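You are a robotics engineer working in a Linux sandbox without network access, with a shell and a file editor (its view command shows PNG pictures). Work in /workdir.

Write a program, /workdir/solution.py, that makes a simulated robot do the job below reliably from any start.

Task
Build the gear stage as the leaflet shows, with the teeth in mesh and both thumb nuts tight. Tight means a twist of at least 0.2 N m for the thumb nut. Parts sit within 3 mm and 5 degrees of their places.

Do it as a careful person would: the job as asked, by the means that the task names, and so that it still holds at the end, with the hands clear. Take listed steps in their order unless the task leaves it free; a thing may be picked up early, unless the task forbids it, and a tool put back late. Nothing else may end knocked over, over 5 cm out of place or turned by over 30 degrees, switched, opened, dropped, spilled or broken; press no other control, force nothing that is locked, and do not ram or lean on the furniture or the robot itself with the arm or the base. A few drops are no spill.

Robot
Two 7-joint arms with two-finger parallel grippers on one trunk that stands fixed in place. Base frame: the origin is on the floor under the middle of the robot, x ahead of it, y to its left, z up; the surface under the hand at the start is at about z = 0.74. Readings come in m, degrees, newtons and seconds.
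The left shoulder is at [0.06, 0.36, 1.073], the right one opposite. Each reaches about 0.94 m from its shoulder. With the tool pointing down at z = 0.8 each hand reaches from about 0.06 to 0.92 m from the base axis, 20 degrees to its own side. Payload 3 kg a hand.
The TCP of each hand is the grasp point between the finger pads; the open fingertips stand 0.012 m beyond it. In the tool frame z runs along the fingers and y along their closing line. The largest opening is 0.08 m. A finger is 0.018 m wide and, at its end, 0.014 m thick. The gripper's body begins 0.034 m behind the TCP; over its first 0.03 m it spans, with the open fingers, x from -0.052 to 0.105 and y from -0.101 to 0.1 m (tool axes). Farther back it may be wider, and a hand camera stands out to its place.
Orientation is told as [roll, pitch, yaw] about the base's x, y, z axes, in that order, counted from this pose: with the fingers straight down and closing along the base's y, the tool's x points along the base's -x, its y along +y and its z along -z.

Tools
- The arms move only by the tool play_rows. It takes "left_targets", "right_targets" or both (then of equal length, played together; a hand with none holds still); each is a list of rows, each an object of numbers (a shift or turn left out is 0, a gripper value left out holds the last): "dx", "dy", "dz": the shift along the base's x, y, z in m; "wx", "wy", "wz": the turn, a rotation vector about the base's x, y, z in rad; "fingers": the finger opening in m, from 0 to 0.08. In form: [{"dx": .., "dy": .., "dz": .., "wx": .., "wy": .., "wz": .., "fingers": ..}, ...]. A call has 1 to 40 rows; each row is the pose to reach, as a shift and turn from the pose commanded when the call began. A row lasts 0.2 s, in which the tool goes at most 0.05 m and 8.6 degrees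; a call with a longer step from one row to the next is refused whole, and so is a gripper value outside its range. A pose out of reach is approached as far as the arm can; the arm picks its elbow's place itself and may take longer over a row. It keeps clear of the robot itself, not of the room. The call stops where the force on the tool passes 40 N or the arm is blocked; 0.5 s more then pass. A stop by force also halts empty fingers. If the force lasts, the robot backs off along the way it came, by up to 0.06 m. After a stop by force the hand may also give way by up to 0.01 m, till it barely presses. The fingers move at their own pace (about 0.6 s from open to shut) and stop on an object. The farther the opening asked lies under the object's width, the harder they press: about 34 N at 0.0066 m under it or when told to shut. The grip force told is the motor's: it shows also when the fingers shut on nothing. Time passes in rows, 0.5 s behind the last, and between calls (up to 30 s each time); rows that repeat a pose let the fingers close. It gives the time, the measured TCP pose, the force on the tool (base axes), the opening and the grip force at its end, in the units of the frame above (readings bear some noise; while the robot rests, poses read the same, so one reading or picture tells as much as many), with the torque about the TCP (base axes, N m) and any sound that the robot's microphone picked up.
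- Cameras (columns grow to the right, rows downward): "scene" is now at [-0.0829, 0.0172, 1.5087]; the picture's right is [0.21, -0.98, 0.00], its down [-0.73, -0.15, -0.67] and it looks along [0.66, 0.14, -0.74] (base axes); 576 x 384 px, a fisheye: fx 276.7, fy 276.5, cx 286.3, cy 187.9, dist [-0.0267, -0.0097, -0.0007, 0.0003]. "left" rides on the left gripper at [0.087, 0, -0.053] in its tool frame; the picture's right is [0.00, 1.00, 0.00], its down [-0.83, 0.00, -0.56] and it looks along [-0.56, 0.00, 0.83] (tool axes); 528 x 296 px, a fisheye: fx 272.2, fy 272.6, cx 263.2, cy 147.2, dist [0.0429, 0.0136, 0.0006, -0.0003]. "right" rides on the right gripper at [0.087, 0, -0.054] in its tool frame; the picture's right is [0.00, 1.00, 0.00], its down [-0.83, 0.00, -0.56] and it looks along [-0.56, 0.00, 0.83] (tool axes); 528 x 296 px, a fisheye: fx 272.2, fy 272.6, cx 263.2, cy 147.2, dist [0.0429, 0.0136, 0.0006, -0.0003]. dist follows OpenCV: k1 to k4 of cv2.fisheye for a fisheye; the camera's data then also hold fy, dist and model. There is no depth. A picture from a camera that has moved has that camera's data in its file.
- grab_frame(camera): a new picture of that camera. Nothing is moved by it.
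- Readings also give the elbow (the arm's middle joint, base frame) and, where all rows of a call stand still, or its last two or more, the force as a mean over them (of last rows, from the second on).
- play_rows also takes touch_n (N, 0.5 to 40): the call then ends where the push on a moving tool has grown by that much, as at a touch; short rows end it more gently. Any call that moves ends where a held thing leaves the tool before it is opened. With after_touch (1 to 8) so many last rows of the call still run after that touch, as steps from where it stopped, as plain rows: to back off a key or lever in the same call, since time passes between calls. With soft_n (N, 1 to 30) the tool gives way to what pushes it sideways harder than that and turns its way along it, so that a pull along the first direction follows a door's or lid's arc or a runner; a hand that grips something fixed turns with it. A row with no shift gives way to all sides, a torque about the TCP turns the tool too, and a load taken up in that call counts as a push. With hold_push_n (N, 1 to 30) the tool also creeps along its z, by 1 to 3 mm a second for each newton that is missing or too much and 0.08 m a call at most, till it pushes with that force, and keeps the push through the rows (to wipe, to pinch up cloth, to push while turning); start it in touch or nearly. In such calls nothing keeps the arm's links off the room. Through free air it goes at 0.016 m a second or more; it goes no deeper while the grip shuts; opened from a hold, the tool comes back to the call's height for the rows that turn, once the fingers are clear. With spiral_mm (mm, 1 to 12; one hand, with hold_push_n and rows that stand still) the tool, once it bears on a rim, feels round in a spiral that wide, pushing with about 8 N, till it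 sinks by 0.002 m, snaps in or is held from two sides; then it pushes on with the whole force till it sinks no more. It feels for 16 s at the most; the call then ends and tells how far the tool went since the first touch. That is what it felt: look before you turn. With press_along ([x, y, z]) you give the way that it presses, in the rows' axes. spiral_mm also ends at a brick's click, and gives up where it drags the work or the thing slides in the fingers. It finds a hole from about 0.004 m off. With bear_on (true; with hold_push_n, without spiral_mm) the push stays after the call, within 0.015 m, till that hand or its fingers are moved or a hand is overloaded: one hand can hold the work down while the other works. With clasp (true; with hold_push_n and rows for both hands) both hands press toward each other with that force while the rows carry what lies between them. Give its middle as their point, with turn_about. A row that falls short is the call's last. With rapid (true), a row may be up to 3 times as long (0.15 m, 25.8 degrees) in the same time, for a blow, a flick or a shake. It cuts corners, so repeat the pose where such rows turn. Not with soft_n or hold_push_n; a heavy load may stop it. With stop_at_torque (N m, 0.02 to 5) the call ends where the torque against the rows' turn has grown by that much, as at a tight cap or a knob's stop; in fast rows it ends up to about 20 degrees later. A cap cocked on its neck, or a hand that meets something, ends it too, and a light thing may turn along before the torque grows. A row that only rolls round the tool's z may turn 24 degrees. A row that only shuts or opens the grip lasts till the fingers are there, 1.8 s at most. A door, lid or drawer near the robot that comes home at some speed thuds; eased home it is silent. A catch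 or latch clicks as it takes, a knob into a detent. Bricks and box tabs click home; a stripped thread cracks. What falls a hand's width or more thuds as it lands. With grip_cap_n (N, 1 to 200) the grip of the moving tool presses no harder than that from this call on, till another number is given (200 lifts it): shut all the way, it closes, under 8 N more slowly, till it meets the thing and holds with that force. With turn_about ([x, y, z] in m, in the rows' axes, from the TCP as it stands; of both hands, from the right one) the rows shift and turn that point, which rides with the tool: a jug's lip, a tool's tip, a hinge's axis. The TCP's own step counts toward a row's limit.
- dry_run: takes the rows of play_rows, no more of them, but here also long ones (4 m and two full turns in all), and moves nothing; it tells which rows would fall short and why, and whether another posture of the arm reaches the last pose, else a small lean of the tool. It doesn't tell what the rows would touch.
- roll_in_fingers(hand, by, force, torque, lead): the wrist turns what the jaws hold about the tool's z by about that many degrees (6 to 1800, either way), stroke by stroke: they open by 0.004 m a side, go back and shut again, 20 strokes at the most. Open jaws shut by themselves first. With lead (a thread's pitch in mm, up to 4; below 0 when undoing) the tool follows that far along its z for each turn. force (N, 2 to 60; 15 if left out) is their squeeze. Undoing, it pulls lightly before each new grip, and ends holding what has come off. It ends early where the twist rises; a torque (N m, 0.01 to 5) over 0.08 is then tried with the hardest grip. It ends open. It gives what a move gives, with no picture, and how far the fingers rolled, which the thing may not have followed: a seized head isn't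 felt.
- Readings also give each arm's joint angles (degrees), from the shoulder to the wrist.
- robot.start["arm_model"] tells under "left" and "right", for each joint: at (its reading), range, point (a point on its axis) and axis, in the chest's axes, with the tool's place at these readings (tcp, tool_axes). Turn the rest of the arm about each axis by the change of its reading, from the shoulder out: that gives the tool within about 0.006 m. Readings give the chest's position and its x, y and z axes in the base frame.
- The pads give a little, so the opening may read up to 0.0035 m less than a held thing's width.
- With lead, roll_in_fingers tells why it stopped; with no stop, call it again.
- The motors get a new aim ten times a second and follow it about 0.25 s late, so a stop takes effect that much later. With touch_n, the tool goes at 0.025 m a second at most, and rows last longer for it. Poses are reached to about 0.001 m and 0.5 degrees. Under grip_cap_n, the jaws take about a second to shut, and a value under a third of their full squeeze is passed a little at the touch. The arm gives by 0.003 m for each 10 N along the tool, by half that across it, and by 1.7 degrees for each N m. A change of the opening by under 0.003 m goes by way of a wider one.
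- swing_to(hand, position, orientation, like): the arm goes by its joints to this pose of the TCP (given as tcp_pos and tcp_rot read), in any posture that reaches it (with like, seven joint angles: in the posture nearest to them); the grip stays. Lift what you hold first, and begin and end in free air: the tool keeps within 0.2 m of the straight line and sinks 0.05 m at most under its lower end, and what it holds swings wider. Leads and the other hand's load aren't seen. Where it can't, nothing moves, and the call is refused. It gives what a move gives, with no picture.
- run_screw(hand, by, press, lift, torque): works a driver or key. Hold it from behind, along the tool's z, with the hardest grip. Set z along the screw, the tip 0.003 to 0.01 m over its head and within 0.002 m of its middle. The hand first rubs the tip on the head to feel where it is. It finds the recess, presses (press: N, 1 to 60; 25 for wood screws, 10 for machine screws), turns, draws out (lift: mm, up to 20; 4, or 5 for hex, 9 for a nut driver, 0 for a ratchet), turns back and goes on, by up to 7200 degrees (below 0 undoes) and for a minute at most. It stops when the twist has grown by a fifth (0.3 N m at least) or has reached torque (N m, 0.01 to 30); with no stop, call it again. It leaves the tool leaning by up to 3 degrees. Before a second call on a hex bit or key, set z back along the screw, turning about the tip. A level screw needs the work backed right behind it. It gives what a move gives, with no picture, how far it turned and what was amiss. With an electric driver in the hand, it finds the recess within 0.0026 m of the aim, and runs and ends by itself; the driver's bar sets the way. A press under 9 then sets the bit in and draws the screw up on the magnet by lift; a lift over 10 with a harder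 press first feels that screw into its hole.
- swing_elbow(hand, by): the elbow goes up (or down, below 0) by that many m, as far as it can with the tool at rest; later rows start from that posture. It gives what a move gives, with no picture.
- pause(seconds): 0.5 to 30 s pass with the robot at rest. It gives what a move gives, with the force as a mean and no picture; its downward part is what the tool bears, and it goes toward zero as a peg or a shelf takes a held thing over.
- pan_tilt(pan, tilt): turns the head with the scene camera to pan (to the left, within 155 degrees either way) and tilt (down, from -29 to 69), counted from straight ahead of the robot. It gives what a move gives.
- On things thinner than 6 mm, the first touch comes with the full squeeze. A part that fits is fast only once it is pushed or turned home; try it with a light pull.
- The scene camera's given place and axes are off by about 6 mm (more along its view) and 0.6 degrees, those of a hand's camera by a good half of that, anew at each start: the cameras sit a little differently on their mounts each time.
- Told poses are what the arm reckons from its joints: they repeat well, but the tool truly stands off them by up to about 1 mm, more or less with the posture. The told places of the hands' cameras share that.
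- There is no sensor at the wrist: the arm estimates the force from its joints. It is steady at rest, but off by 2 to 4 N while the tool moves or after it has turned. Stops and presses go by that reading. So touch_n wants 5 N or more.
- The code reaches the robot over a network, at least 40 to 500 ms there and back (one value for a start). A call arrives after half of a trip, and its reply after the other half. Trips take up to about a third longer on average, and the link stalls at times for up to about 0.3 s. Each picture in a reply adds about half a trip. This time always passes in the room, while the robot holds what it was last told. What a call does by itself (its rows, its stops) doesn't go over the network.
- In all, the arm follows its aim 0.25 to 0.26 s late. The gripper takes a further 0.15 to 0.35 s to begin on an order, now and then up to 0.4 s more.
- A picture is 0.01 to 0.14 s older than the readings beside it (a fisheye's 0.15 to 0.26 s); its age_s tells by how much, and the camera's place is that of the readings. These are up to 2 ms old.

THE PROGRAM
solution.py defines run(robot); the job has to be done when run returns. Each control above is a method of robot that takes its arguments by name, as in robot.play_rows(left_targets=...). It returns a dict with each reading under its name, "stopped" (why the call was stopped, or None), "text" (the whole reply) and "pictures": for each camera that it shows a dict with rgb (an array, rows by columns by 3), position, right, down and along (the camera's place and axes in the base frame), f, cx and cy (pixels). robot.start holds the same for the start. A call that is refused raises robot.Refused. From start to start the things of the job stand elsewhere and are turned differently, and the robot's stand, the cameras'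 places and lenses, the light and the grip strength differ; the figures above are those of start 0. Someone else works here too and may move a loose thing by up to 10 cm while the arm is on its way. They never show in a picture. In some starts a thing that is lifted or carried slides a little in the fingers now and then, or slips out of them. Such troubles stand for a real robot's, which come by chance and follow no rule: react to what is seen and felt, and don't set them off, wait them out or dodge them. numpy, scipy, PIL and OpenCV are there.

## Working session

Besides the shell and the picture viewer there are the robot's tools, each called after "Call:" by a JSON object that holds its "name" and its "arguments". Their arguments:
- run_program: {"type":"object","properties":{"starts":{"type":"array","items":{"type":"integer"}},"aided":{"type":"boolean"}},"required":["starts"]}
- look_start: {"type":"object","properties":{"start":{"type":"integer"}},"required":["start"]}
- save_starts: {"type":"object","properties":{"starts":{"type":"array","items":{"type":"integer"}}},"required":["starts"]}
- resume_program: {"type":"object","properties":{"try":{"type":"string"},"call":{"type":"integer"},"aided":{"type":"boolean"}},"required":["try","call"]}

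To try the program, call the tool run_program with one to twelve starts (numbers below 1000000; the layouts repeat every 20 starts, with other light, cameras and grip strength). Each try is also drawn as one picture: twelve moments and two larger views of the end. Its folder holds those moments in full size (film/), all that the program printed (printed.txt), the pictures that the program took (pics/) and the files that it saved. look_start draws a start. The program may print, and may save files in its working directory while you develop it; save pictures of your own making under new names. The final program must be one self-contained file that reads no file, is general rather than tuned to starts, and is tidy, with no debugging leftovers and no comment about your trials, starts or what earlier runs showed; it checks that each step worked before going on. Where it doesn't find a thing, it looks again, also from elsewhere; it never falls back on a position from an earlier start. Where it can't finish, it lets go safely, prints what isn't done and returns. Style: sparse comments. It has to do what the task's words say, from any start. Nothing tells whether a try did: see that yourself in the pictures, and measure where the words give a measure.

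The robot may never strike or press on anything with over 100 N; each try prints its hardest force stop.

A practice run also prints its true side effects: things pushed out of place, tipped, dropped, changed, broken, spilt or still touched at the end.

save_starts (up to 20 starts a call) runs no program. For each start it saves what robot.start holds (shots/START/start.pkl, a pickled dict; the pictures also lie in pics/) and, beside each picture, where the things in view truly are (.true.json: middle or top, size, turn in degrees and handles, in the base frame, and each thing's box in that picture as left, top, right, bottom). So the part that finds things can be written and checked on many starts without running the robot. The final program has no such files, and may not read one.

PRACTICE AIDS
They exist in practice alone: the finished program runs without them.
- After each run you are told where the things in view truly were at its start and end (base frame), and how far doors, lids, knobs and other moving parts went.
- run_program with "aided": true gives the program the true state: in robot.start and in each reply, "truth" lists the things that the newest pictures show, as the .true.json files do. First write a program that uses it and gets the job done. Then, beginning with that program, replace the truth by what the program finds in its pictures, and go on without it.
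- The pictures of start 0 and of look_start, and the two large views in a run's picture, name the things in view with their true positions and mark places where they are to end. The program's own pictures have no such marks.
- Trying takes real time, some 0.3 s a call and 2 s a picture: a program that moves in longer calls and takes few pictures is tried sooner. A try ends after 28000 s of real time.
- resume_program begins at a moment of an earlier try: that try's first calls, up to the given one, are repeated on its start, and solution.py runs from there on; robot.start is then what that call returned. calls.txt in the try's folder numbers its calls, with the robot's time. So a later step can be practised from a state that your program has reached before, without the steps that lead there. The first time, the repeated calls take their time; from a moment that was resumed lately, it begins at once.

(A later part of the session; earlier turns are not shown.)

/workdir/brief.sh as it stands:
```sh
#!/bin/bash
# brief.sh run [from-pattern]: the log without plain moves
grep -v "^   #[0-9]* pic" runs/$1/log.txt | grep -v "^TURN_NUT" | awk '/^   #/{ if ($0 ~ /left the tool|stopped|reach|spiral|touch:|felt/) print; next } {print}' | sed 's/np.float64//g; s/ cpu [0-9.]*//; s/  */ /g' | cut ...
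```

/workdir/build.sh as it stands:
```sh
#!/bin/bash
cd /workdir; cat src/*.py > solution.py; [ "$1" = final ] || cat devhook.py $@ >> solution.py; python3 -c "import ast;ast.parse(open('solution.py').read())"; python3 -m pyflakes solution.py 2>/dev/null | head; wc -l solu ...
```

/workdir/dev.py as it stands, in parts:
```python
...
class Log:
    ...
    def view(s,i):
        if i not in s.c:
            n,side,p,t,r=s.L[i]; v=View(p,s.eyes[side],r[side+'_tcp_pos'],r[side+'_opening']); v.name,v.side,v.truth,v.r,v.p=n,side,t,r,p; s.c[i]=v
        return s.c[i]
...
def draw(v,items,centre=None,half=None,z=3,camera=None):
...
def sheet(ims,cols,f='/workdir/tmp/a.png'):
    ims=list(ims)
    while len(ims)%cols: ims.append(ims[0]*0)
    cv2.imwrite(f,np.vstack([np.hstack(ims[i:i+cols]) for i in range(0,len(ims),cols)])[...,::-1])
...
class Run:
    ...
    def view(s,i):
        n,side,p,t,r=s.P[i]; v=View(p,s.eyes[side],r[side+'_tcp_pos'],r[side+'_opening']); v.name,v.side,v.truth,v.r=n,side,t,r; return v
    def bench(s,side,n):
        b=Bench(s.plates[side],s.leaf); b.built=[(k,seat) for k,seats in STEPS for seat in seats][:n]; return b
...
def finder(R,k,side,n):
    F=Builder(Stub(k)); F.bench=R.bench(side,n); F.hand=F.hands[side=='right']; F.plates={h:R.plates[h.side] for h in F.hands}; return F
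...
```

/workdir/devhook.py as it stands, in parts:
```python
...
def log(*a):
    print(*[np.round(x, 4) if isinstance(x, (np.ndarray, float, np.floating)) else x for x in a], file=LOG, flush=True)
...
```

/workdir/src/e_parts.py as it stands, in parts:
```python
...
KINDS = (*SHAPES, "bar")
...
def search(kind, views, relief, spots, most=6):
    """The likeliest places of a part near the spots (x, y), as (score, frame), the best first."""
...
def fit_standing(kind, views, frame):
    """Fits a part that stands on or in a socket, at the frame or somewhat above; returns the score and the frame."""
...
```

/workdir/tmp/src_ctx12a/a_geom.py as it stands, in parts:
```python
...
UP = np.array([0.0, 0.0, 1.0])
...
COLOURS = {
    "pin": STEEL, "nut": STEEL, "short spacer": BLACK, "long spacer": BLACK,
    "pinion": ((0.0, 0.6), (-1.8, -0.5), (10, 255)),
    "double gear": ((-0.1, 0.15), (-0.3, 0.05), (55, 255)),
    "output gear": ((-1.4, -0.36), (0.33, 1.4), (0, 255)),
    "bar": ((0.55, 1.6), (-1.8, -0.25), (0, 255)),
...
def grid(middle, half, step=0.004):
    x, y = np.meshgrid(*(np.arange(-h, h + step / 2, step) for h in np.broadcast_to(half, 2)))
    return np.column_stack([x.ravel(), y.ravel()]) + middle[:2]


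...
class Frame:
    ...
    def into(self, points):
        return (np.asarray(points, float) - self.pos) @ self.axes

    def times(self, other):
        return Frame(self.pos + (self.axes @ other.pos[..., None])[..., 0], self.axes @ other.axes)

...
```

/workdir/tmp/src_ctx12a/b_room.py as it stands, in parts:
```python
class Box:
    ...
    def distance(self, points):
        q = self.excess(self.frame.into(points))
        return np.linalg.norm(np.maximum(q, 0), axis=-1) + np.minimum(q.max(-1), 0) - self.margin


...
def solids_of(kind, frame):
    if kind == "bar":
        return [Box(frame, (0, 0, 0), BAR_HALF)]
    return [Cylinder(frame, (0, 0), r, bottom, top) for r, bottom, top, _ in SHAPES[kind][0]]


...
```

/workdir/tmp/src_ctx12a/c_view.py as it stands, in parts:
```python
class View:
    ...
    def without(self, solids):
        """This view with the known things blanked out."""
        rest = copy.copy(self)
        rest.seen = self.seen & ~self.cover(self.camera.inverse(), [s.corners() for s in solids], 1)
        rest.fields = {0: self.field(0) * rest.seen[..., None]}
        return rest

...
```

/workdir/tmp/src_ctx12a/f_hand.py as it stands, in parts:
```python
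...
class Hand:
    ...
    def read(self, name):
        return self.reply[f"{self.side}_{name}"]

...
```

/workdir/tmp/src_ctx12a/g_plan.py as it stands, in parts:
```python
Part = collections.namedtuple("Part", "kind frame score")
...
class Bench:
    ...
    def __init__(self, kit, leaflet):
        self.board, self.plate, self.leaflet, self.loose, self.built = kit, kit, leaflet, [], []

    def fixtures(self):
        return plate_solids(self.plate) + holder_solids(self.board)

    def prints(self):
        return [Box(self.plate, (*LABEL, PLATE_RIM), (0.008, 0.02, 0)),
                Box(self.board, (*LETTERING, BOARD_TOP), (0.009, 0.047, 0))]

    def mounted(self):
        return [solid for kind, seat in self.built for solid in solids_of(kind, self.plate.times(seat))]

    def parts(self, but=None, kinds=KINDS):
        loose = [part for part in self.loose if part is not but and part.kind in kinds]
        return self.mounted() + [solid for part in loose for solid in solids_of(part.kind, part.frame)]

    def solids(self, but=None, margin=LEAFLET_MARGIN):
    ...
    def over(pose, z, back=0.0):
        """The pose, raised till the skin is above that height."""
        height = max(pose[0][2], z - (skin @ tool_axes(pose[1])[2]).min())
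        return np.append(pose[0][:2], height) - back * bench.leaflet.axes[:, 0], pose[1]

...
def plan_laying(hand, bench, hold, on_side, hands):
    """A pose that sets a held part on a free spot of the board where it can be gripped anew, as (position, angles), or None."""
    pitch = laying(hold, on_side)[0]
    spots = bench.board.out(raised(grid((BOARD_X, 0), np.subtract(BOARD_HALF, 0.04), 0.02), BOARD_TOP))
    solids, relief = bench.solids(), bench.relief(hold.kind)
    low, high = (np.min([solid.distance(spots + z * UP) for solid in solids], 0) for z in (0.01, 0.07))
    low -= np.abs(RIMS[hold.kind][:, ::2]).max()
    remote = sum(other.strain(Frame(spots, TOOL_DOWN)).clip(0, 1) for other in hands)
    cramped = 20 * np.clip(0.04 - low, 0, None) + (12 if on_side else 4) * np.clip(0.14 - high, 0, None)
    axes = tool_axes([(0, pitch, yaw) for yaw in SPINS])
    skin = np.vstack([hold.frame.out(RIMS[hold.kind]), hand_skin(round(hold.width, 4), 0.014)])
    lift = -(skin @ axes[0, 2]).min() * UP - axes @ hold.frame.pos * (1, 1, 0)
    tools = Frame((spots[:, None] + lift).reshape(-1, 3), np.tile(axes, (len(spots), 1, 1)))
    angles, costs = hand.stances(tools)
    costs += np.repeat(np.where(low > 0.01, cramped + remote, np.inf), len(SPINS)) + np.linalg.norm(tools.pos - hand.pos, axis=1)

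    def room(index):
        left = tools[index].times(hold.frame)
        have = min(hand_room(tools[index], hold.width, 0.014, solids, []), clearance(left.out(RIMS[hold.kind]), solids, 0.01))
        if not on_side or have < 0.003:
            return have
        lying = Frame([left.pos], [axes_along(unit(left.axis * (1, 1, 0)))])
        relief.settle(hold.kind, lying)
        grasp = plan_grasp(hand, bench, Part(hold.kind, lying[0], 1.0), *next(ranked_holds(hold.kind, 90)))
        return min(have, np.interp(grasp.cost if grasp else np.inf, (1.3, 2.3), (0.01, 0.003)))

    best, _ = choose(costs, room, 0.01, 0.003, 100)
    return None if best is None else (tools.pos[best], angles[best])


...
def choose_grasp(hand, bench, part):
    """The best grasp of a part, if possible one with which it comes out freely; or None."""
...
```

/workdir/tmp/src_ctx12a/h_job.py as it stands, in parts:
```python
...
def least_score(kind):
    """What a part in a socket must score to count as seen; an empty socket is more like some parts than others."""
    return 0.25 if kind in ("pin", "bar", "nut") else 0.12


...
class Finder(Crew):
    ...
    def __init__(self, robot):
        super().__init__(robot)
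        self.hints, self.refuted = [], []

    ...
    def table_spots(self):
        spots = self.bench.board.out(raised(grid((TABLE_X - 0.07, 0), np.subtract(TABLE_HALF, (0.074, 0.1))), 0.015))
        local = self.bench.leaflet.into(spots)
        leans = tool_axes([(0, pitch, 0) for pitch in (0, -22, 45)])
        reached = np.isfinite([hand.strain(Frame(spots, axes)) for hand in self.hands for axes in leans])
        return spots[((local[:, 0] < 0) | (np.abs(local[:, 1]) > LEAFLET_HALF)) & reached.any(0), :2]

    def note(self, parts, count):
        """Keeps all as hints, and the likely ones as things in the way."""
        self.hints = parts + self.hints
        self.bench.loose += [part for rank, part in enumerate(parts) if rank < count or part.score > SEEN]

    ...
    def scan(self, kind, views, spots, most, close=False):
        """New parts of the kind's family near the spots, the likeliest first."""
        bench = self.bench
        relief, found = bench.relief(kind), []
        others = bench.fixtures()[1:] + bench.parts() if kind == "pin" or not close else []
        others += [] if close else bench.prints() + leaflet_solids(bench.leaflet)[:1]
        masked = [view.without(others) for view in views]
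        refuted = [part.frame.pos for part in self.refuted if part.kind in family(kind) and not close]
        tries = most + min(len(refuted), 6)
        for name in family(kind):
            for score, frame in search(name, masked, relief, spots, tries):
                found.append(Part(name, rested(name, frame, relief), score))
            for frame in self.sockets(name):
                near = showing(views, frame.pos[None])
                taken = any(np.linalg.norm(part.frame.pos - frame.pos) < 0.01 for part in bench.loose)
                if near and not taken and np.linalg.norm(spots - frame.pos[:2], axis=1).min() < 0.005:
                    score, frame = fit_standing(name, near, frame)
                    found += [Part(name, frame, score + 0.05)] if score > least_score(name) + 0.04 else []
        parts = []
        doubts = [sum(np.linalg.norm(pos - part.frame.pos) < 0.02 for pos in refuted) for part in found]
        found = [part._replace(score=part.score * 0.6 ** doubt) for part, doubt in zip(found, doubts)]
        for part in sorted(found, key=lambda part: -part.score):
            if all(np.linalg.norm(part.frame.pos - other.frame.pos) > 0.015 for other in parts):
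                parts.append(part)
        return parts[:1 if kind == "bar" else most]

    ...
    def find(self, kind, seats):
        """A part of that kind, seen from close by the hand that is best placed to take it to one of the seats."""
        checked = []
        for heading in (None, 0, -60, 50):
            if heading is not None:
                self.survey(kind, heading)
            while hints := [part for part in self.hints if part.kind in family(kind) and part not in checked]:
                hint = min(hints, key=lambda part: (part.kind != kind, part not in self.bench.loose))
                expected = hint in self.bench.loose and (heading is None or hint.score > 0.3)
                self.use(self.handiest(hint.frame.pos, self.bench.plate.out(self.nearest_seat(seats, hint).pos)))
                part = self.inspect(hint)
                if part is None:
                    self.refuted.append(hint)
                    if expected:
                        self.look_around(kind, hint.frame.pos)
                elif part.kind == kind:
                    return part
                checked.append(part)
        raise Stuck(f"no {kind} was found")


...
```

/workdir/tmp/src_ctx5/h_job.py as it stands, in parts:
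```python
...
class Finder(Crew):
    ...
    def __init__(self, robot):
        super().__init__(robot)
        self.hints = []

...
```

```bash
cd /workdir; grep -n "refuted" src/*.py devhook.py d_*.py drops.py dev.py | cut -c1-170; python3 - <<'E'
p='src/g_plan.py'; s=open(p).read()
s=s.replace('''        self.board, self.plate, self.leaflet, self.loose, self.built = kit, kit, leaflet, [], []
''','''        self.board, self.plate, self.leaflet = kit, kit, leaflet
        self.loose, self.built, self.refuted = [], [], []
''')
s=s.replace('''    low, high = (np.min([solid.distance(spots + z * UP) for solid in solids], 0) for z in (0.01, 0.07))
''','''    unclear = bench.prints() + [solid for part in bench.refuted for solid in solids_of(part.kind, part.frame)]
    low, high = (np.min([solid.distance(spots + z * UP) for solid in near], 0)
                 for z, near in ((0.01, solids + unclear), (0.07, solids)))
''')
open(p,'w').write(s)
p='src/h_job.py'; s=open(p).read()
s=s.replace("self.hints, self.refuted = [], []","self.hints = []").replace("for part in self.refuted if","for part in bench.refuted if").replace("self.refuted.append(hint)","self.bench.refuted.append(hint)")
open(p,'w').write(s)
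E
cat src/f_hand.py; cat drops.py d_flip.py d_nonuts.py
```

```text
src/h_job.py:153:        self.hints, self.refuted = [], []
src/h_job.py:255:        refuted = [part.frame.pos for part in self.refuted if part.kind in family(kind) and not close]
src/h_job.py:256:        tries = most + min(len(refuted), 6)
src/h_job.py:267:        doubts = [sum(np.linalg.norm(pos - part.frame.pos) < 0.02 for pos in refuted) for part in found]
src/h_job.py:321:                    self.refuted.append(hint)


PARKING, PARKED_JOINTS = (0.35, 0.75, 1.06), [-15, -12, -37, 131, -9, 59, -47]


class Trouble(Exception):
    """A step did not go as it should."""


class Stuck(Exception):
    """The job cannot go on."""


class Hand:
    """One arm, with the pose last commanded: a position and (roll, pitch, yaw), the yaw not wrapped."""

    def __init__(self, robot, side):
        self.robot, self.side, self.reply, self.eye = robot, side, robot.start, None
        self.sign = 1 if side == "left" else -1
        model = robot.start["arm_model"][side]
        self.shoulder = np.array(model["point"][0]) + robot.start["chest position"]
        self.wrist_range = model["range"][6]
        self.failed, self.stalls = [], 0
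        self.resync()

    def read(self, name):
        return self.reply[f"{self.side}_{name}"]

    @property
    def tool(self):
        return Frame(self.read("tcp_pos"), tool_axes(self.read("tcp_rot")))

    def azimuth(self, pos):
        return np.degrees(np.arctan2(pos[..., 1] - self.shoulder[1], pos[..., 0] - self.shoulder[0]))

    def easy_yaw(self, pos):
        """The yaw at which the wrist is in the middle of its range."""
        return self.azimuth(pos) + self.sign * np.mean(self.wrist_range)

    def resync(self):
        self.pos, self.angles = np.array(self.read("tcp_pos")), np.array(self.read("tcp_rot"))
        by_wrist = self.azimuth(self.pos) + self.sign * self.read("joint angles")[6]
        self.angles[2] += 360 * round((by_wrist - self.angles[2]) / 360)

    def strain(self, tools):
        """A cost that grows near the arm's shortest and longest reach and near the other shoulder, and is infinite beyond."""
        wrist = tools.pos - 0.21 * tools.axis
        own, other = (np.linalg.norm(wrist[..., :2] - self.shoulder[:2] * (1, side), axis=-1) for side in (1, -1))
        height = wrist[..., 2] - self.shoulder[2]
        near, far = np.hypot(own - 0.088, height.clip(0)), np.hypot(own - 0.088, height)
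        cost = np.interp(near, (0.205, 0.26, 0.45), (1.0, 0.05, 0.0)) + np.interp(far, (0.45, 0.66, 0.71), (0.0, 0.15, 1.0))
        return np.where((near > 0.205) & (far < 0.71) & (other > 0.18), cost + np.interp(other, (0.18, 0.22), (0.6, 0.0)), np.inf)

    def stances(self, tools):
        """The angles for each tool frame, and what it costs to take it."""
        angles = Rotation.from_matrix(tools.axes @ TOOL_DOWN).as_euler("xyz", degrees=True)
        middle = self.easy_yaw(tools.pos)
        twist = (angles[:, 2] - middle + 180) % 360 - 180
        angles[:, 2] = middle + twist
        spare = np.ptp(self.wrist_range) / 2 - np.abs(twist) - 0.3 * lean_of(-tools.axis)
        cost = self.strain(tools) + np.abs(angles[:, 2] - self.angles[2]) / 1000 + np.clip(40 - spare, 0, None) / 200
        for pos, bad in self.failed:
            cost += 0.7 * np.exp(-np.linalg.norm(tools.pos - pos, axis=1) / 0.05 - np.linalg.norm(angles - bad, axis=1) / 40)
        return angles, np.where(spare > 15, cost, np.inf)

    def play(self, poses, fingers=None, **options):
        """Plays poses as rows; tells whether they all ran."""
        for first in range(0, len(poses), 22):
            batch, start, rows = poses[first:first + 22], tool_axes(self.angles), []
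            for pos, angles in batch:
                spin = Rotation.from_matrix(tool_axes(angles) @ start.T).as_rotvec()
                rows.append(dict(zip(("dx", "dy", "dz", "wx", "wy", "wz"), map(float, (*(pos - self.pos), *spin)))))
                if fingers is not None:
                    rows[-1]["fingers"] = float(np.clip(fingers, 0, 0.08))
            self.reply = self.robot.play_rows(**{f"{self.side}_targets": rows}, **options)
            stopped = self.reply["stopped"] or ("out of reach" in self.reply["text"] and "out of reach")
            if stopped and "row's line" in stopped and "touch_n" in options:
                way = unit(batch[-1][0] - self.pos)
                self.pos = self.pos + way * ((self.tool.pos - self.pos) @ way)
            elif stopped:
                self.resync()
            else:
                self.pos, self.angles = batch[-1]
            if stopped:
                self.stalls += not self.reply["stopped"]
                return False
        return True

    def go(self, pos=None, angles=None, fingers=None, step=0.04, degrees=8, via=(), **options):
        poses, here = [], (self.pos, self.angles)
        for there in (*via, (pos, angles)):
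            there = [np.array(old if new is None else new, float) for old, new in zip(here, there)]
            poses += between(here, there, step, degrees)
            here = there
        return self.play(poses, fingers, **options)

    def astray(self, limit):
        tool = self.tool
        return max(np.linalg.norm(tool.pos - self.pos), np.abs(tool.axes - tool_axes(self.angles)).max() / 12) > limit

    def settle(self):
        """Lets the arm come to rest in free air, and makes up for a commanded pose that gave way at an earlier stop."""
        goal = self.pos, self.angles
        if self.astray(0.0007) and not self.play([goal]):
            return False
        if self.astray(0.0015):
            self.resync()
            return self.go(*goal)
        return True

    def rise(self, height):
        return self.go(self.pos + height * UP, step=0.02)

    def feel(self, z, force=8):
        """Goes slowly down to that height; tells whether it touched something on the way."""
        return not self.go(np.append(self.pos[:2], z), step=0.003, touch_n=force)

    def grip(self, opening, **options):
        self.play([(self.pos, self.angles)], opening, **options)

    def grips(self, width):
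        return -0.0045 < self.read("opening") - width < 0.002

    @property
    def swivel(self):
        """The turn of the upper arm, which drifts as the hand moves about."""
        return self.read("joint angles")[2]

    @property
    def jammed(self):
        """Whether move after move falls short, or the wrist has turned over, as it may where the fingers point along the forearm."""
        return self.stalls > 2 or abs(self.read("joint angles")[4]) > 110

    def unwind(self, pos, joints):
        self.reply = self.robot.swing_to(hand=self.side, position=list(pos), orientation=[0, 0, 0], like=joints)
        self.resync()
        self.stalls = 0

    def unjam(self):
        """Swings the whole arm up about the shoulder, which asks nothing of the other joints, and there takes a plain posture."""
        arm, heading = self.pos - self.shoulder, float(np.clip(self.azimuth(self.pos), -40, 40))
        swings = turn(np.outer(np.radians(np.arange(0, 60, 3)), unit(np.cross(arm, UP))))
        tools = Frame(self.shoulder + swings @ arm, swings @ tool_axes(self.angles))
        self.play([pose for pose in zip(tools.pos, self.stances(tools)[0]) if pose[0][2] < 1.0])
        if self.pos[2] > 0.94:
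            inward = -self.sign * heading
            self.unwind(self.shoulder + yawed(heading) @ (0.43, 0, 0), [inward, -20, 0, 140, 0, 60, inward])
        return not self.jammed

    def look(self):
        picture = self.robot.grab_frame(camera=self.side)["pictures"][self.side]
        self.eye = self.eye or Eye(picture)
        return View(picture, self.eye, self.read("tcp_pos"), self.read("opening"))


def between(a, b, step, degrees):
    count = int(max(1, np.ceil(np.linalg.norm(b[0] - a[0]) / step), np.ceil(np.abs(b[1] - a[1]).sum() / degrees)))
    return [(a[0] + (b[0] - a[0]) * f, a[1] + (b[1] - a[1]) * f) for f in np.arange(1, count + 1) / count]

RNG, BUILDER = np.random.default_rng(), []
_init = Builder.__init__
def init(s, robot): _init(s, robot); BUILDER.append(s)
Builder.__init__ = init
_travel = Crew.travel
def travel(s, pos, angles, fingers=None):
    hold, hand = s.hold, s.hand
    if not (hold and hold.plain and DROP.get(hold.kind, 0) > 0 and RNG.random() < CHANCE): return _travel(s, pos, angles, fingers)
    DROP[hold.kind] -= 1
    corners = route(hand, s.bench, (np.array(pos, float), np.array(angles, float)), s.skin())
    hand.go(*corners[0], step=0.02); s.check_hold()
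    poses = [corners[0]] + [p for a, b in zip(corners, corners[1:]) for p in between(a, b, SPACING(), 8)] + [corners[-1]] * 3
    k = RNG.integers(0, min(len(poses) - 2, 18)); start, rows = tool_axes(hand.angles), []
    for i, (p, a) in enumerate(poses[:k + 3]):
        spin = Rotation.from_matrix(tool_axes(a) @ start.T).as_rotvec()
        rows.append(dict(zip(("dx", "dy", "dz", "wx", "wy", "wz"), map(float, (*(p - hand.pos), *spin))), fingers=hold.width + 0.012 if i >= k else 0.0))
    hand.reply = s.robot.play_rows(**{hand.side + '_targets': rows}); hand.resync(); hand.grip(0.0)
    log('DROP', hold.kind, 'at kit', s.bench.plate.into(poses[min(k + 1, len(poses) - 1)][0])); print('(drop %s)' % hold.kind)
    s.check_hold()
    raise Trouble('still held')
Crew.travel = travel

RNG = np.random.default_rng()
FLIP = {'pinion': 0.3, 'double gear': 0.4, 'output gear': 0.4, 'short spacer': 0.3, 'long spacer': 0.4, 'nut': 0.7, 'bar': 0.4}
DROPPED = set()
_insert0 = Builder.insert
def insert0(s, seat, mouth):
    hand, hold = s.hand, s.hold; key = (hold.kind, len(s.bench.built))
    if key in DROPPED or RNG.random() > FLIP.get(hold.kind, 0):
        DROPPED.add(key); return _insert0(s, seat, mouth)
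    DROPPED.add(key)
    goal = s.bench.plate.out(seat.pos); f = RNG.uniform(0.15, 0.95)
    pos = np.append((hand.pos + f * (goal - hand.pos))[:2], 0.87); pitch = 0 if hold.kind == 'bar' else RNG.choice([0, 30, 45])
    s.travel(pos, (0, pitch, hand.easy_yaw(pos)))
    hand.grip(hold.width + 0.015); hand.grip(0.0)
    log('DROP', hold.kind, 'pitch', pitch, 'at kit', s.bench.plate.into(pos)); print('(drop %s)' % hold.kind)
    s.check_hold(); raise Trouble('still held')
Builder.insert = insert0
def screw(s, seat, height):
    pass
Builder.screw = screw
_seated = Builder.seated
Builder.seated = lambda s, part: part.kind == 'nut' or _seated(s, part)
```

```bash
cd /workdir; ./brief.sh 043_start135 200 | grep -n -E "DROP|ATTEMPT|FAILED|TROUBLE" | tail -12; ./brief.sh 043_start135 200 | tail -60 | head -40; export PYTHONPATH=$PYTHONPATH:.:tmp; python3 - <<'E'
import dev
R=dev.Run('043_start135')
for i,(n,side,p,t,r) in enumerate(R.P):
    nuts=[(o['centre'],o['tilt']) for o in (t or []) if o['name']=='short spacer']
    if i>len(R.P)-75 and i<len(R.P)-30: print(i,n,side,r[side+'_tcp_pos'],nuts)
E
```

```text
184:ATTEMPT output gear t 640.8
193:ATTEMPT long spacer t 674.3
200:ATTEMPT long spacer t 704.2
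205:DROP long spacer at kit [-0. 0.042 0.1205]
206:TROUBLE long spacer the long spacer is not in the fingers
221:ATTEMPT long spacer t 757.2
229:ATTEMPT short spacer t 764.9
236:ATTEMPT short spacer t 811.4
241:DROP short spacer at kit [ 0.0013 -0.0182 0.1185]
242:TROUBLE short spacer the short spacer is not in the fingers
257:ATTEMPT short spacer t 875.3
317:FAILED no short spacer was found
SCAN short spacer
FIT_STANDING long spacer 2 -0.1017 [-0.6712 0.0248 1.7383] err [-0.1 -0.2 23.7] tilt 0
FIT_STANDING short spacer 2 0.1205 [-0.3026 -1.2731 -5.4451] err [-6.8 54.5 6.1] tilt 0
SCAN long spacer 
 short spacer 0.18 [ 0.4054 -0.0385 0.8071] lean 8 err [-6.6 55.5 4.1] tilt 0
FIT_STANDING long spacer 2 0.1856 [ -0.065 -0.4026 -12.7344] err [ 0.5 -0.6 9.3] tilt 0
FIT_STANDING short spacer 2 0.1378 [-0.4623 -1.0215 -8.2723] err [-6.9 54.7 3.2] tilt 0
SCAN long spacer 
 long spacer 0.24 [ 0.4055 -0.0386 0.8073] lean 0 err [ 0.5 -0.6 9.3] tilt 0
FIT_STANDING long spacer 2 0.148 [ -0.2248 -0.4217 -13.6418] err [ 0.3 -0.7 8.4] tilt 0
FIT_STANDING short spacer 2 0.0954 [-0.5482 -0.6394 -8.7366] err [-7. 55.1 2.8] tilt 0
SCAN long spacer
FIT_STANDING long spacer 3 0.1072 [ -0.1572 -0.1314 -12.0854] err [0.4 0.2 9.9] tilt 0
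FIT_STANDING long spacer 3 -0.042 [ 0.9844 -1.4731 3.6463] err [ 1.7 -43.1 14.6] tilt 0
FIT_STANDING long spacer 3 -0.1177 [-0.5941 0.7142 -0.2156] err [ 0.3 -82.9 21.8] tilt 0
FIT_STANDING long spacer 3 -0.3221 [ 0.6343 -0.0903 -3.2194] err [ 1.1 46.3 19.8] tilt 0
FIT_STANDING long spacer 3 -0.282 [-1.3064 -0.6713 -2.5121] err [ -0.3 -130.3 20.5] tilt 0
FIT_STANDING short spacer 3 0.1885 [-0.1544 -0.6653 -8.8209] err [-6.6 55.7 2.7] tilt 0
FIT_STANDING short spacer 3 -0.0927 [ 0.5432 -1.3975 10.4036] err [-5.7 13. 10.9] tilt 0
FIT_STANDING short spacer 3 -0.0817 [-0.7391 0.1365 -3.3551] err [ -6.9 -27.5 8.1] tilt 0
FIT_STANDING short spacer 3 -0.3487 [ 0.146 -1.4074 8.5717] err [ -6.4 101. 21.1] tilt 0
FIT_STANDING short spacer 3 -0.3259 [-1.429 -0.3349 8.0769] err [ -7.4 -74. 20.6] tilt 0
SCAN short spacer 
 short spacer 0.14 [ 0.4054 -0.0383 0.8057] lean 0 err [-6.6 55.7 2.7] tilt 0
FIT_STANDING long spacer 2 -0.0359 [ 0.0873 -0.0011 -1.6944] err [ 0.7 0.4 20.3] tilt 0
FIT_STANDING short spacer 2 0.1406 [-0.4837 -0.3515 -9.2517] err [-6.9 56. 2.2] tilt 0
SCAN short spacer
FIT_STANDING long spacer 6 0.0858 [ -0.1116 0.0946 -13.0488] err [ 0.4 -0.2 9. ] tilt 0
FIT_STANDING long spacer 6 -0.0183 [-0.535 -0.0079 -1.8389] err [ -0.1 -42.3 9.2] tilt 0
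FIT_STANDING long spacer 6 -0.1848 [ 0.2471 0.6133 -1.5419] err [ 0.5 -83.6 20.5] tilt 0
FIT_STANDING long spacer 4 -0.3099 [ 1.3094 0.0702 -1.1555] err [ 2. 45.8 21.8] tilt 0
FIT_STANDING long spacer 4 -0.2657 [ 1.1271 -0.9527 -1.5474] err [ 1.3 -131.2 21.5] tilt 0
FIT_STANDING short spacer 6 0.0944 [-0.243 0.0775 -8.9147] err [-6.7 55.8 2.6] tilt 0
FIT_STANDING short spacer 6 -0.0542 [-0.3672 -0.1689 9.4689] err [-7. 13.6 10. ] tilt 0
FIT_STANDING short spacer 6 -0.1468 [ 0.1669 -1.5974 -1.7574] err [ -6.6 -29.8 9.7] tilt 0
FIT_STANDING short spacer 4 -0.3562 [0.7843 0.8817 7.6029] err [ -5.6 102.6 20.1] tilt 0
FIT_STANDING short spacer 4 -0.321 [ 0.2299 -1.5634 9.1193] err [ -6.6 -75.8 21.6] tilt 0
SCAN short spacer 
 long spacer 0.25 [ 0.2447 -0.62 0.7542] lean 51 err [-160.3 -582. -43.8] tilt 0
SCAN long spacer
80 310 left [0.4027, -0.078, 0.854] [([0.611, -0.32, 0.748], 90), ([0.405, -0.122, 0.782], 0)]
81 313 left [0.4024, -0.0834, 0.8537] [([0.611, -0.32, 0.748], 90), ([0.405, -0.122, 0.782], 0)]
82 315 left [0.6717, 0.192, 0.8416] [([0.611, -0.32, 0.748], 90), ([0.405, -0.122, 0.782], 0)]
83 318 left [0.6717, 0.1965, 0.8415] [([0.611, -0.32, 0.748], 90), ([0.405, -0.122, 0.782], 0)]
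84 326 left [0.6874, 0.1858, 0.8407] [([0.611, -0.32, 0.748], 90), ([0.405, -0.122, 0.782], 0)]
85 329 left [0.697, 0.1952, 0.8622] [([0.611, -0.32, 0.748], 90), ([0.405, -0.122, 0.782], 0)]
86 338 left [0.4046, -0.0806, 0.8667] [([0.611, -0.32, 0.748], 90), ([0.405, -0.122, 0.782], 0)]
87 343 left [0.4047, -0.0807, 0.8638] [([0.611, -0.32, 0.748], 90), ([0.405, -0.122, 0.782], 0)]
88 346 left [0.2974, -0.2558, 0.8459] [([0.611, -0.32, 0.748], 90), ([0.405, -0.122, 0.782], 0)]
89 349 left [0.3021, -0.2572, 0.8462] [([0.611, -0.32, 0.748], 90), ([0.405, -0.122, 0.782], 0)]
90 358 left [0.4051, -0.1229, 0.8667] [([0.611, -0.32, 0.748], 90), ([0.405, -0.122, 0.782], 0)]
91 363 left [0.4052, -0.1231, 0.8619] [([0.611, -0.32, 0.748], 90), ([0.405, -0.122, 0.782], 0)]
92 366 left [0.3074, -0.0778, 0.842] [([0.611, -0.32, 0.748], 90), ([0.405, -0.122, 0.782], 0)]
93 369 left [0.3089, -0.0833, 0.8418] [([0.611, -0.32, 0.748], 90), ([0.405, -0.122, 0.782], 0)]
94 384 left [0.3568, 0.1608, 0.8505] [([0.611, -0.32, 0.748], 90), ([0.405, -0.122, 0.782], 0)]
95 387 left [0.3511, 0.1611, 0.8504] [([0.611, -0.32, 0.748], 90), ([0.405, -0.122, 0.782], 0)]
96 399 left [0.3648, 0.0011, 0.9302] [([0.611, -0.32, 0.748], 90), ([0.405, -0.122, 0.782], 0)]
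97 401 left [0.4595, -0.0248, 0.9306] [([0.611, -0.32, 0.748], 90), ([0.405, -0.122, 0.782], 0)]
98 404 left [0.4318, -0.0734, 0.9431] [([0.611, -0.32, 0.748], 90), ([0.405, -0.122, 0.782], 0)]
99 406 left [0.3771, -0.0312, 0.9383] [([0.611, -0.32, 0.748], 90), ([0.405, -0.122, 0.782], 0)]
100 409 left [0.2945, -0.0807, 0.879] [([0.611, -0.32, 0.748], 90), ([0.405, -0.122, 0.782], 0)]
101 412 left [0.4028, -0.0777, 0.8533] [([0.611, -0.32, 0.748], 90), ([0.405, -0.122, 0.782], 0)]
102 415 left [0.4079, -0.0777, 0.8536] [([0.611, -0.32, 0.748], 90), ([0.405, -0.122, 0.782], 0)]
103 418 left [0.4063, -0.0341, 0.8869] [([0.611, -0.32, 0.748], 90), ([0.405, -0.122, 0.782], 0)]
104 421 left [0.3926, -0.0343, 0.9067] [([0.611, -0.32, 0.748], 90), ([0.405, -0.122, 0.782], 0)]
105 422 left [0.3926, -0.0343, 0.9067] [([0.611, -0.32, 0.748], 90), ([0.405, -0.122, 0.782], 0)]
106 428 right [0.607, -0.32, 0.8395] [([0.611, -0.32, 0.748], 90)]
107 431 right [0.6109, -0.3238, 0.8397] [([0.611, -0.32, 0.748], 90)]
108 445 right [0.4202, -0.2807, 0.8481] [([0.419, -0.28, 0.754], 180)]
109 447 right [0.416, -0.283, 0.8481] [([0.419, -0.28, 0.754], 180)]
110 461 right [0.2411, -0.0372, 0.9401] [([0.412, -0.094, 0.803], 0)]
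111 464 right [0.5238, -0.2007, 0.94] [([0.412, -0.094, 0.803], 0)]
112 467 right [0.4238, -0.101, 0.9429] [([0.412, -0.094, 0.803], 0)]
113 470 right [0.3766, -0.0809, 0.9429] [([0.412, -0.094, 0.803], 0)]
114 472 right [0.402, -0.0815, 0.854] [([0.412, -0.094, 0.803], 0)]
115 475 right [0.405, -0.0857, 0.8538] [([0.412, -0.094, 0.803], 0)]
116 478 right [0.5009, -0.1372, 0.8781] [([0.412, -0.094, 0.803], 0)]
117 484 right [0.5809, -0.4111, 0.8398] []
118 487 right [0.5809, -0.4042, 0.8394] []
119 490 right [0.4019, -0.0371, 0.8975] [([0.412, -0.094, 0.803], 0)]
120 493 right [0.4033, -0.0417, 0.8973] [([0.412, -0.094, 0.803], 0)]
121 495 right [0.4084, -0.041, 0.8975] [([0.412, -0.094, 0.803], 0)]
122 497 right [0.4077, -0.037, 0.898] [([0.412, -0.094, 0.803], 0)]
123 500 right [0.3886, -0.3804, 0.9338] [([0.412, -0.094, 0.803], 0)]
```

```bash
cd /workdir; export PYTHONPATH=$PYTHONPATH:.:tmp; cat > tmp/t135.py <<'E'
from dev import *
R=Run('043_start135')
F=finder(R,135,'right',8)
c=np.array([0.412,-0.094,0.803])
print([(i,R.P[i][1]) for i in range(108,len(R.P)) if R.P[i][4][R.P[i][1]+'_tcp_pos'][2]>0.92])
ims=[]
for idx in ((110,111),(112,113),(123,124,125,126,127,128,129,130)):
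    V=[R.view(i) for i in idx]
    spots=F.table_spots(); spots=spots[np.linalg.norm(spots-c[:2],axis=1)<0.14]
    relief=F.bench.relief('short spacer')
    for nm,others in (('none',[]),('same',[s for k,seat in F.bench.built if 'spacer' in k for s in solids_of(k,F.bench.plate.times(seat))])):
        M=[v.without(others) for v in V]
        print(idx,nm,[(round(s,2),np.round((f.pos-c)*1e3)) for s,f in search('short spacer',M,relief,spots,3)])
    ims+=[draw(v,[],c,45,z=3) for v in V[:2]]
V=[R.view(i) for i in (114,115)]
print([(p.kind,round(p.score,2),np.round((p.frame.pos-c)*1e3)) for p in F.scan('short spacer',V,grid(c,0.018,0.003),2,close=True)])
ims+=[draw(v,[],c,45,z=3) for v in V[:2]]
sheet(ims,4)
p=F.scan('short spacer',V,grid(c,0.018,0.003),2,close=True)[0]; F.note([p],1)
print(choose_grasp(F.hand,F.bench,p))
E
python3 tmp/t135.py
```

```text
[(110, 'right'), (111, 'right'), (112, 'right'), (113, 'right'), (123, 'right'), (124, 'right'), (125, 'right'), (126, 'right'), (127, 'left'), (128, 'left'), (129, 'left'), (130, 'left'), (133, 'left'), (134, 'left'), (135, 'left'), (136, 'left'), (137, 'right'), (138, 'right'), (139, 'right'), (140, 'right'), (143, 'right'), (144, 'right'), (145, 'right'), (146, 'right'), (147, 'left'), (148, 'left'), (149, 'left'), (150, 'left')]
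(110, 111) none [(0.29, array([ 1., -2., -1.])), (0.14, array([18., -6., -1.])), (0.11, array([-39.,  38., -30.]))]
(110, 111) same [(0.29, array([ 1., -2., -1.])), (0.14, array([18., -6., -1.])), (0.11, array([-39.,  38., -30.]))]
(112, 113) none [(0.44, array([ 0., -2., -1.]))]
(112, 113) same [(0.44, array([ 0., -2., -1.]))]
(123, 124, 125, 126, 127, 128, 129, 130) none [(0.35, array([-1., -1., -0.]))]
(123, 124, 125, 126, 127, 128, 129, 130) same [(0.35, array([-1., -1., -0.]))]
[('short spacer', 0.5, array([ 0., -1.,  0.]))]
Grasp(cost=np.float64(0.6806113998087295), hold=Hold(kind='short spacer', frame=<dev.Frame object at 0x7f481174a510>, width=0.018, plain=True), opening=0.032, pose=(array([ 0.41, -0.1 ,  0.81]), array([ -0.,   0., 105.])))
```

View /workdir/tmp/a.png

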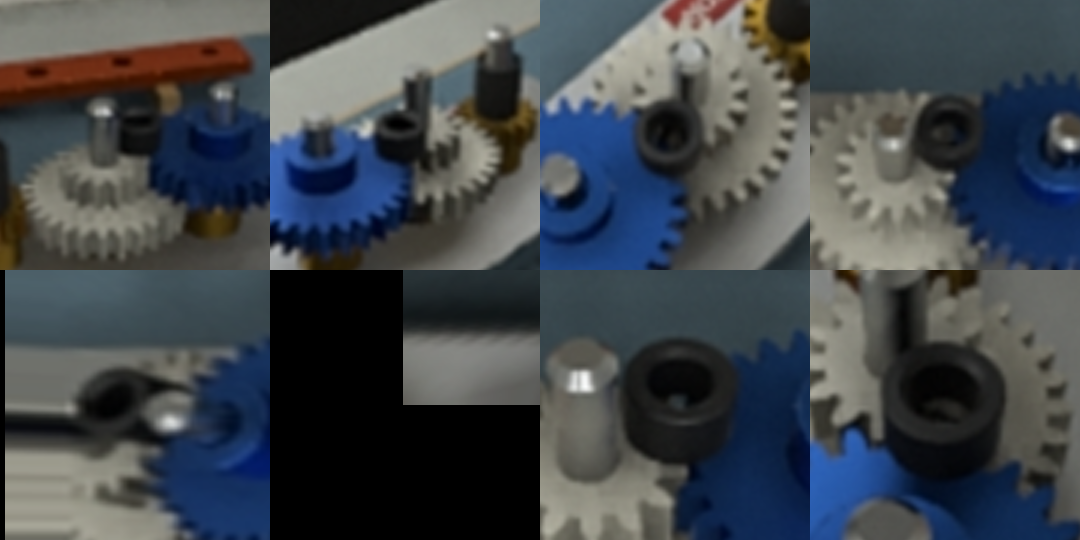

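```bash
cd /workdir; grep -n -A8 "^STEEL\|^COLOURS" src/a_geom.py; python3 - <<'E'
p='src/g_plan.py'; s=open(p).read()
s=s.replace('''    def mounted(self):
        return [solid for kind, seat in self.built for solid in solids_of(kind, self.plate.times(seat))]

    def parts(self, but=None, kinds=KINDS):
        loose = [part for part in self.loose if part is not but and part.kind in kinds]
        return self.mounted() + [solid for part in loose for solid in solids_of(part.kind, part.frame)]
''','''    def mounted(self, kinds=KINDS):
        return [solid for kind, seat in self.built if kind in kinds for solid in solids_of(kind, self.plate.times(seat))]

    def strewn(self, but=None, kinds=KINDS):
        loose = [part for part in self.loose if part is not but and part.kind in kinds]
        return [solid for part in loose for solid in solids_of(part.kind, part.frame)]

    def parts(self, but=None, kinds=KINDS):
        return self.mounted() + self.strewn(but, kinds)
''')
open(p,'w').write(s)
p='src/h_job.py'; s=open(p).read()
s=s.replace('''        others = bench.fixtures()[1:] + bench.parts() if kind == "pin" or not close else []
''','''        alike = [name for name in KINDS if COLOURS[name] == COLOURS[kind]]
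        others = bench.fixtures()[1:] + bench.strewn() + bench.mounted(alike) if kind == "pin" or not close else []
''')
open(p,'w').write(s)
E
export PYTHONPATH=$PYTHONPATH:.:tmp OMP_NUM_THREADS=1 OPENBLAS_NUM_THREADS=1; cat > tmp/t135b.py <<'E'
from dev import *
R=Run('043_start135')
F=finder(R,135,'right',8)
c=np.array([0.412,-0.094,0.803])
for idx in ((110,111),(112,113),(123,124,125,126,127,128,129,130)):
    V=[R.view(i) for i in idx]
    spots=F.table_spots(); spots=spots[np.linalg.norm(spots-c[:2],axis=1)<0.14]
    print(idx,[(p.kind,round(p.score,2),np.round((p.frame.pos-c)*1e3)) for p in F.scan('short spacer',V,spots,2)])
for d in sorted(glob.glob('runs/036_*/log.pkl')+glob.glob('runs/033_*/log.pkl')):
    name=d.split('/')[1]; R=Run(name); k=int(name.split('start')[1])
    idx=[i for i in range(len(R.P)-8,len(R.P)) if R.P[i][4][R.P[i][1]+'_tcp_pos'][2]>0.915][:2]
    V=[R.view(i) for i in idx]; F=finder(R,k,V[0].side,12)
    spots=F.table_spots(); spots=spots[np.linalg.norm(spots-F.bench.plate.pos[:2],axis=1)<0.14]
    print(name,idx,*[(kind,[(round(p.score,2),*np.round(F.bench.plate.into(p.frame.pos)*1e3).tolist()) for p in F.scan(kind,V,spots,1)]) for kind in ('nut','short spacer')])
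E
python3 tmp/t135b.py
```

```text
44:STEEL, BLACK = ((-0.12, 0.13), (-0.22, 0.12), (45, 255)), ((-0.15, 0.15), (-0.2, 0.2), (0, 78))
45:COLOURS = {
46-    "pin": STEEL, "nut": STEEL, "short spacer": BLACK, "long spacer": BLACK,
47-    "pinion": ((0.0, 0.6), (-1.8, -0.5), (10, 255)),
48-    "double gear": ((-0.1, 0.15), (-0.3, 0.05), (55, 255)),
49-    "output gear": ((-1.4, -0.36), (0.33, 1.4), (0, 255)),
50-    "bar": ((0.55, 1.6), (-1.8, -0.25), (0, 255)),
51-    "board": ((-0.36, -0.08), (0.0, 0.26), (40, 180)),
52-}
53-
(110, 111) [('short spacer', 0.23, array([ 3., -4.,  0.])), ('long spacer', 0.22, array([-7., 55.,  4.]))]
(112, 113) [('short spacer', 0.33, array([-1., -2.,  0.]))]
(123, 124, 125, 126, 127, 128, 129, 130) [('short spacer', 0.34, array([-1., -1.,  0.])), ('short spacer', 0.24, array([-7., 55.,  3.]))]
033_start112 [77, 78] ('nut', [(0.12, 28.0, -97.0, 36.0)]) ('short spacer', [])
033_start113 [73, 74] ('nut', [(0.15, 26.0, 86.0, 36.0)]) ('short spacer', [])
033_start114 [78, 79] ('nut', [(0.08, -31.0, -94.0, 32.0)]) ('short spacer', [])
033_start115 [114, 115] ('nut', [(0.09, -31.0, -93.0, 33.0)]) ('short spacer', [])
033_start116 [77, 78] ('nut', [(0.12, 35.0, 97.0, 36.0)]) ('short spacer', [])
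033_start117 [72, 73] ('nut', [(0.15, -30.0, 98.0, 35.0)]) ('short spacer', [])
036_start118 [84, 85] ('nut', [(0.14, -34.0, 91.0, 39.0)]) ('short spacer', [])
036_start119 [81, 82] ('nut', [(0.1, -26.0, -20.0, 67.0)]) ('short spacer', [])
036_start120 [75, 76] ('nut', [(0.12, -33.0, -94.0, 37.0)]) ('short spacer', [])
036_start121 [107, 108] ('nut', [(0.16, -33.0, -92.0, 37.0)]) ('short spacer', [])
036_start122 [79, 80] ('nut', [(0.11, -26.0, 84.0, 34.0)]) ('short spacer', [])
036_start123 [77, 78] ('nut', [(0.08, -28.0, -94.0, 33.0)]) ('short spacer', [])
```

```bash
cd /workdir; python3 - <<'E'
p='src/h_job.py'; s=open(p).read()
s=s.replace('''                    score, frame = fit_standing(name, near, frame)
                    found += [Part(name, frame, score + 0.05)] if score > least_score(name) + 0.04 else []
''','''                    score, fit = fit_standing(name, near, frame)
                    if score > least_score(name) + 0.04 and fit.pos[2] > frame.pos[2] - 0.005:
                        found.append(Part(name, fit, score + 0.05))
''')
open(p,'w').write(s)
p='src/f_hand.py'; s=open(p).read()
s=s.replace('''"""Whether move after move falls short, or the wrist has turned over, as it may where the fingers point along the forearm."""''','''"""Whether move after move falls short, or the wrist has turned over."""''')
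open(p,'w').write(s)
E
export PYTHONPATH=$PYTHONPATH:.:tmp; python3 tmp/t135b.py | head -3; ./brief.sh 043_start129 200 | tail -30; python3 - <<'E'
import dev
R=dev.Run('043_start129')
for i,(n,side,p,t,r) in enumerate(R.P):
    nuts=[(o['centre'],o['tilt']) for o in (t or []) if o['name']=='short spacer']
    if i>len(R.P)-8: print(i,n,side,r[side+'_tcp_pos'],nuts)
E
```

```text
(110, 111) [('short spacer', 0.23, array([ 3., -4.,  0.])), ('short spacer', 0.14, array([-48.,  54., -31.]))]
(112, 113) [('short spacer', 0.33, array([-1., -2.,  0.]))]
(123, 124, 125, 126, 127, 128, 129, 130) [('short spacer', 0.34, array([-1., -1.,  0.]))]
LOCATE 1.2767 [0.4052 0.0212 0.74 ] -0.035
OFFSET [-0.933 -0.94 -0.9164] 0.0032
FIND_PLATE [0.4053 0.0206 0.74 ] 0.0428
ATTEMPT short spacer t 2080.2
FIT_STANDING long spacer 2 -0.1908 [0.5126 0.7418 0.483 ] err [ -0. -129.8 23.5] tilt 0
FIT_STANDING short spacer 2 -0.2005 [-0.8629 -0.531 5.7544] err [-14.4 -10.1 50.3] tilt 90
SCAN short spacer
FIT_STANDING long spacer 1 0.1822 [ -0.2564 0.6034 -23.4155] err [-1.4 0.1 -1.4] tilt 0
FIT_STANDING long spacer 2 -0.2025 [ 0.9749 -0.2478 -1.3344] err [ 0. -42.8 9.7] tilt 0
FIT_STANDING long spacer 2 -0.2714 [ 0.1924 0.4766 15.7981] err [ -0.5 -84.1 37.8] tilt 0
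FIT_STANDING long spacer 2 -0.2532 [ 0.2614 -0.0299 12.008 ] err [ -0.3 -130.6 35. ] tilt 0
FIT_STANDING short spacer 2 0.2164 [ 1.4082 1.1768 -11.0356] err [-12.7 121.6 32.5] tilt 90
FIT_STANDING short spacer 2 -0.1597 [ 0.9518 -0.3569 4.0883] err [-13. 78.1 36.6] tilt 90
FIT_STANDING short spacer 2 -0.2031 [-0.3279 0.145 -0.8944] err [-14.1 36.6 42.6] tilt 90
FIT_STANDING short spacer 2 -0.2952 [-1.2512 -0.6243 26.1191] err [-14.8 -10.2 70.6] tilt 90
SCAN short spacer 
 short spacer 0.00 [0.4053 0.0636 0.8035] lean 0 err [-12.7 121.6 32.5] tilt 90 
 short spacer 0.00 [ 0.4165 -0.0575 0.7701] lean 19 err [-1.5 0.5 -0.9] tilt 90
FIT_STANDING long spacer 2 0.088 [ 0.0567 0.5161 -12.194 ] err [0.3 0.1 9.8] tilt 0
FIT_STANDING short spacer 2 0.1328 [ 0.1751 0.5694 -1.9468] err [-12.6 121.2 41.6] tilt 90
SCAN short spacer
FIT_STANDING long spacer 2 -0.1738 [ 1.0891 0.6318 -1.9988] err [ 0.6 -129.9 21. ] tilt 0
FIT_STANDING short spacer 2 -0.2163 [-0.0135 -1.8319 8.7246] err [-13.5 -11.4 53.2] tilt 90
SCAN short spacer 
 short spacer 0.33 [ 0.4185 -0.0572 0.7718] lean 90 err [0.5 0.8 0.8] tilt 90
FIT_STANDING short spacer 1 0.2913 [-0.5064 0.4623 0.2026] err [-0. 1.3 1. ] tilt 90
CHOOSE_GRASP left short spacer None
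PLAN_SHOVE left short spacer [ 0.0141 -0.0777 0.0318] lean 90 None
TROUBLE short spacer the left hand cannot get at it where it lies
FAILED the short spacer would not go in its place
377 1258 left [0.4072, -0.0506, 0.8826] [([0.418, -0.058, 0.771], 90)]
378 1261 left [0.4426, -0.0711, 0.935] [([0.418, -0.058, 0.771], 90)]
379 1263 left [0.5381, 0.0624, 0.9397] [([0.418, -0.058, 0.771], 90)]
380 1268 right [0.4031, 0.0636, 0.8943] [([0.418, -0.058, 0.771], 90)]
381 1271 right [0.4068, 0.061, 0.895] [([0.418, -0.058, 0.771], 90)]
382 1278 left [0.4042, -0.0539, 0.8807] [([0.418, -0.058, 0.771], 90)]
383 1281 left [0.5135, -0.0011, 0.8855] [([0.418, -0.058, 0.771], 90)]
```

```bash
cd /workdir; cat d_bar.py; head -5 d_shove.py; cat > d_drop1.py <<'E'
DROP = {'pin': 0, 'pinion': 1, 'double gear': 0, 'output gear': 0, 'short spacer': 1, 'long spacer': 0, 'nut': 2, 'bar': 0}
CHANCE = 0.6
SPACING = lambda: 0.03
E
./build.sh d_drop1.py drops.py d_nonuts.py
```

```text
DROP, CHANCE = {'bar': 3}, 1.0
SPACING = lambda: RNG.choice([0.01, 0.01, 0.02])
_install = Builder.install
def install(s, kind, seats):
    if kind == 'nut': raise Stuck('(test ends before the nuts)')
    return _install(s, kind, seats)
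Builder.install = install
spy(GL, 'plan_shove', lambda r, h, b, p: (h.side,) + ((b.plate.into(r[0][0]), r[0][1], r[1]) if r else (None,)))

DROP, CHANCE = {'pin': 1, 'pinion': 1, 'short spacer': 2, 'long spacer': 1, 'nut': 1, 'bar': 2, 'double gear': 1}, 0.8
SPACING = lambda: RNG.choice([0.01, 0.02, 0.03])
spy(GL, 'plan_shove', lambda r, h, b, p: (h.side, p.kind, b.plate.into(p.frame.pos), 'lean %.0f' % lean_of(p.frame.axis)) + ((b.plate.into(r[0][0]), r[0][1], r[1]) if r else (None,)))
FORCE, _seen = [], dict(DROP)
2034 solution.py
```

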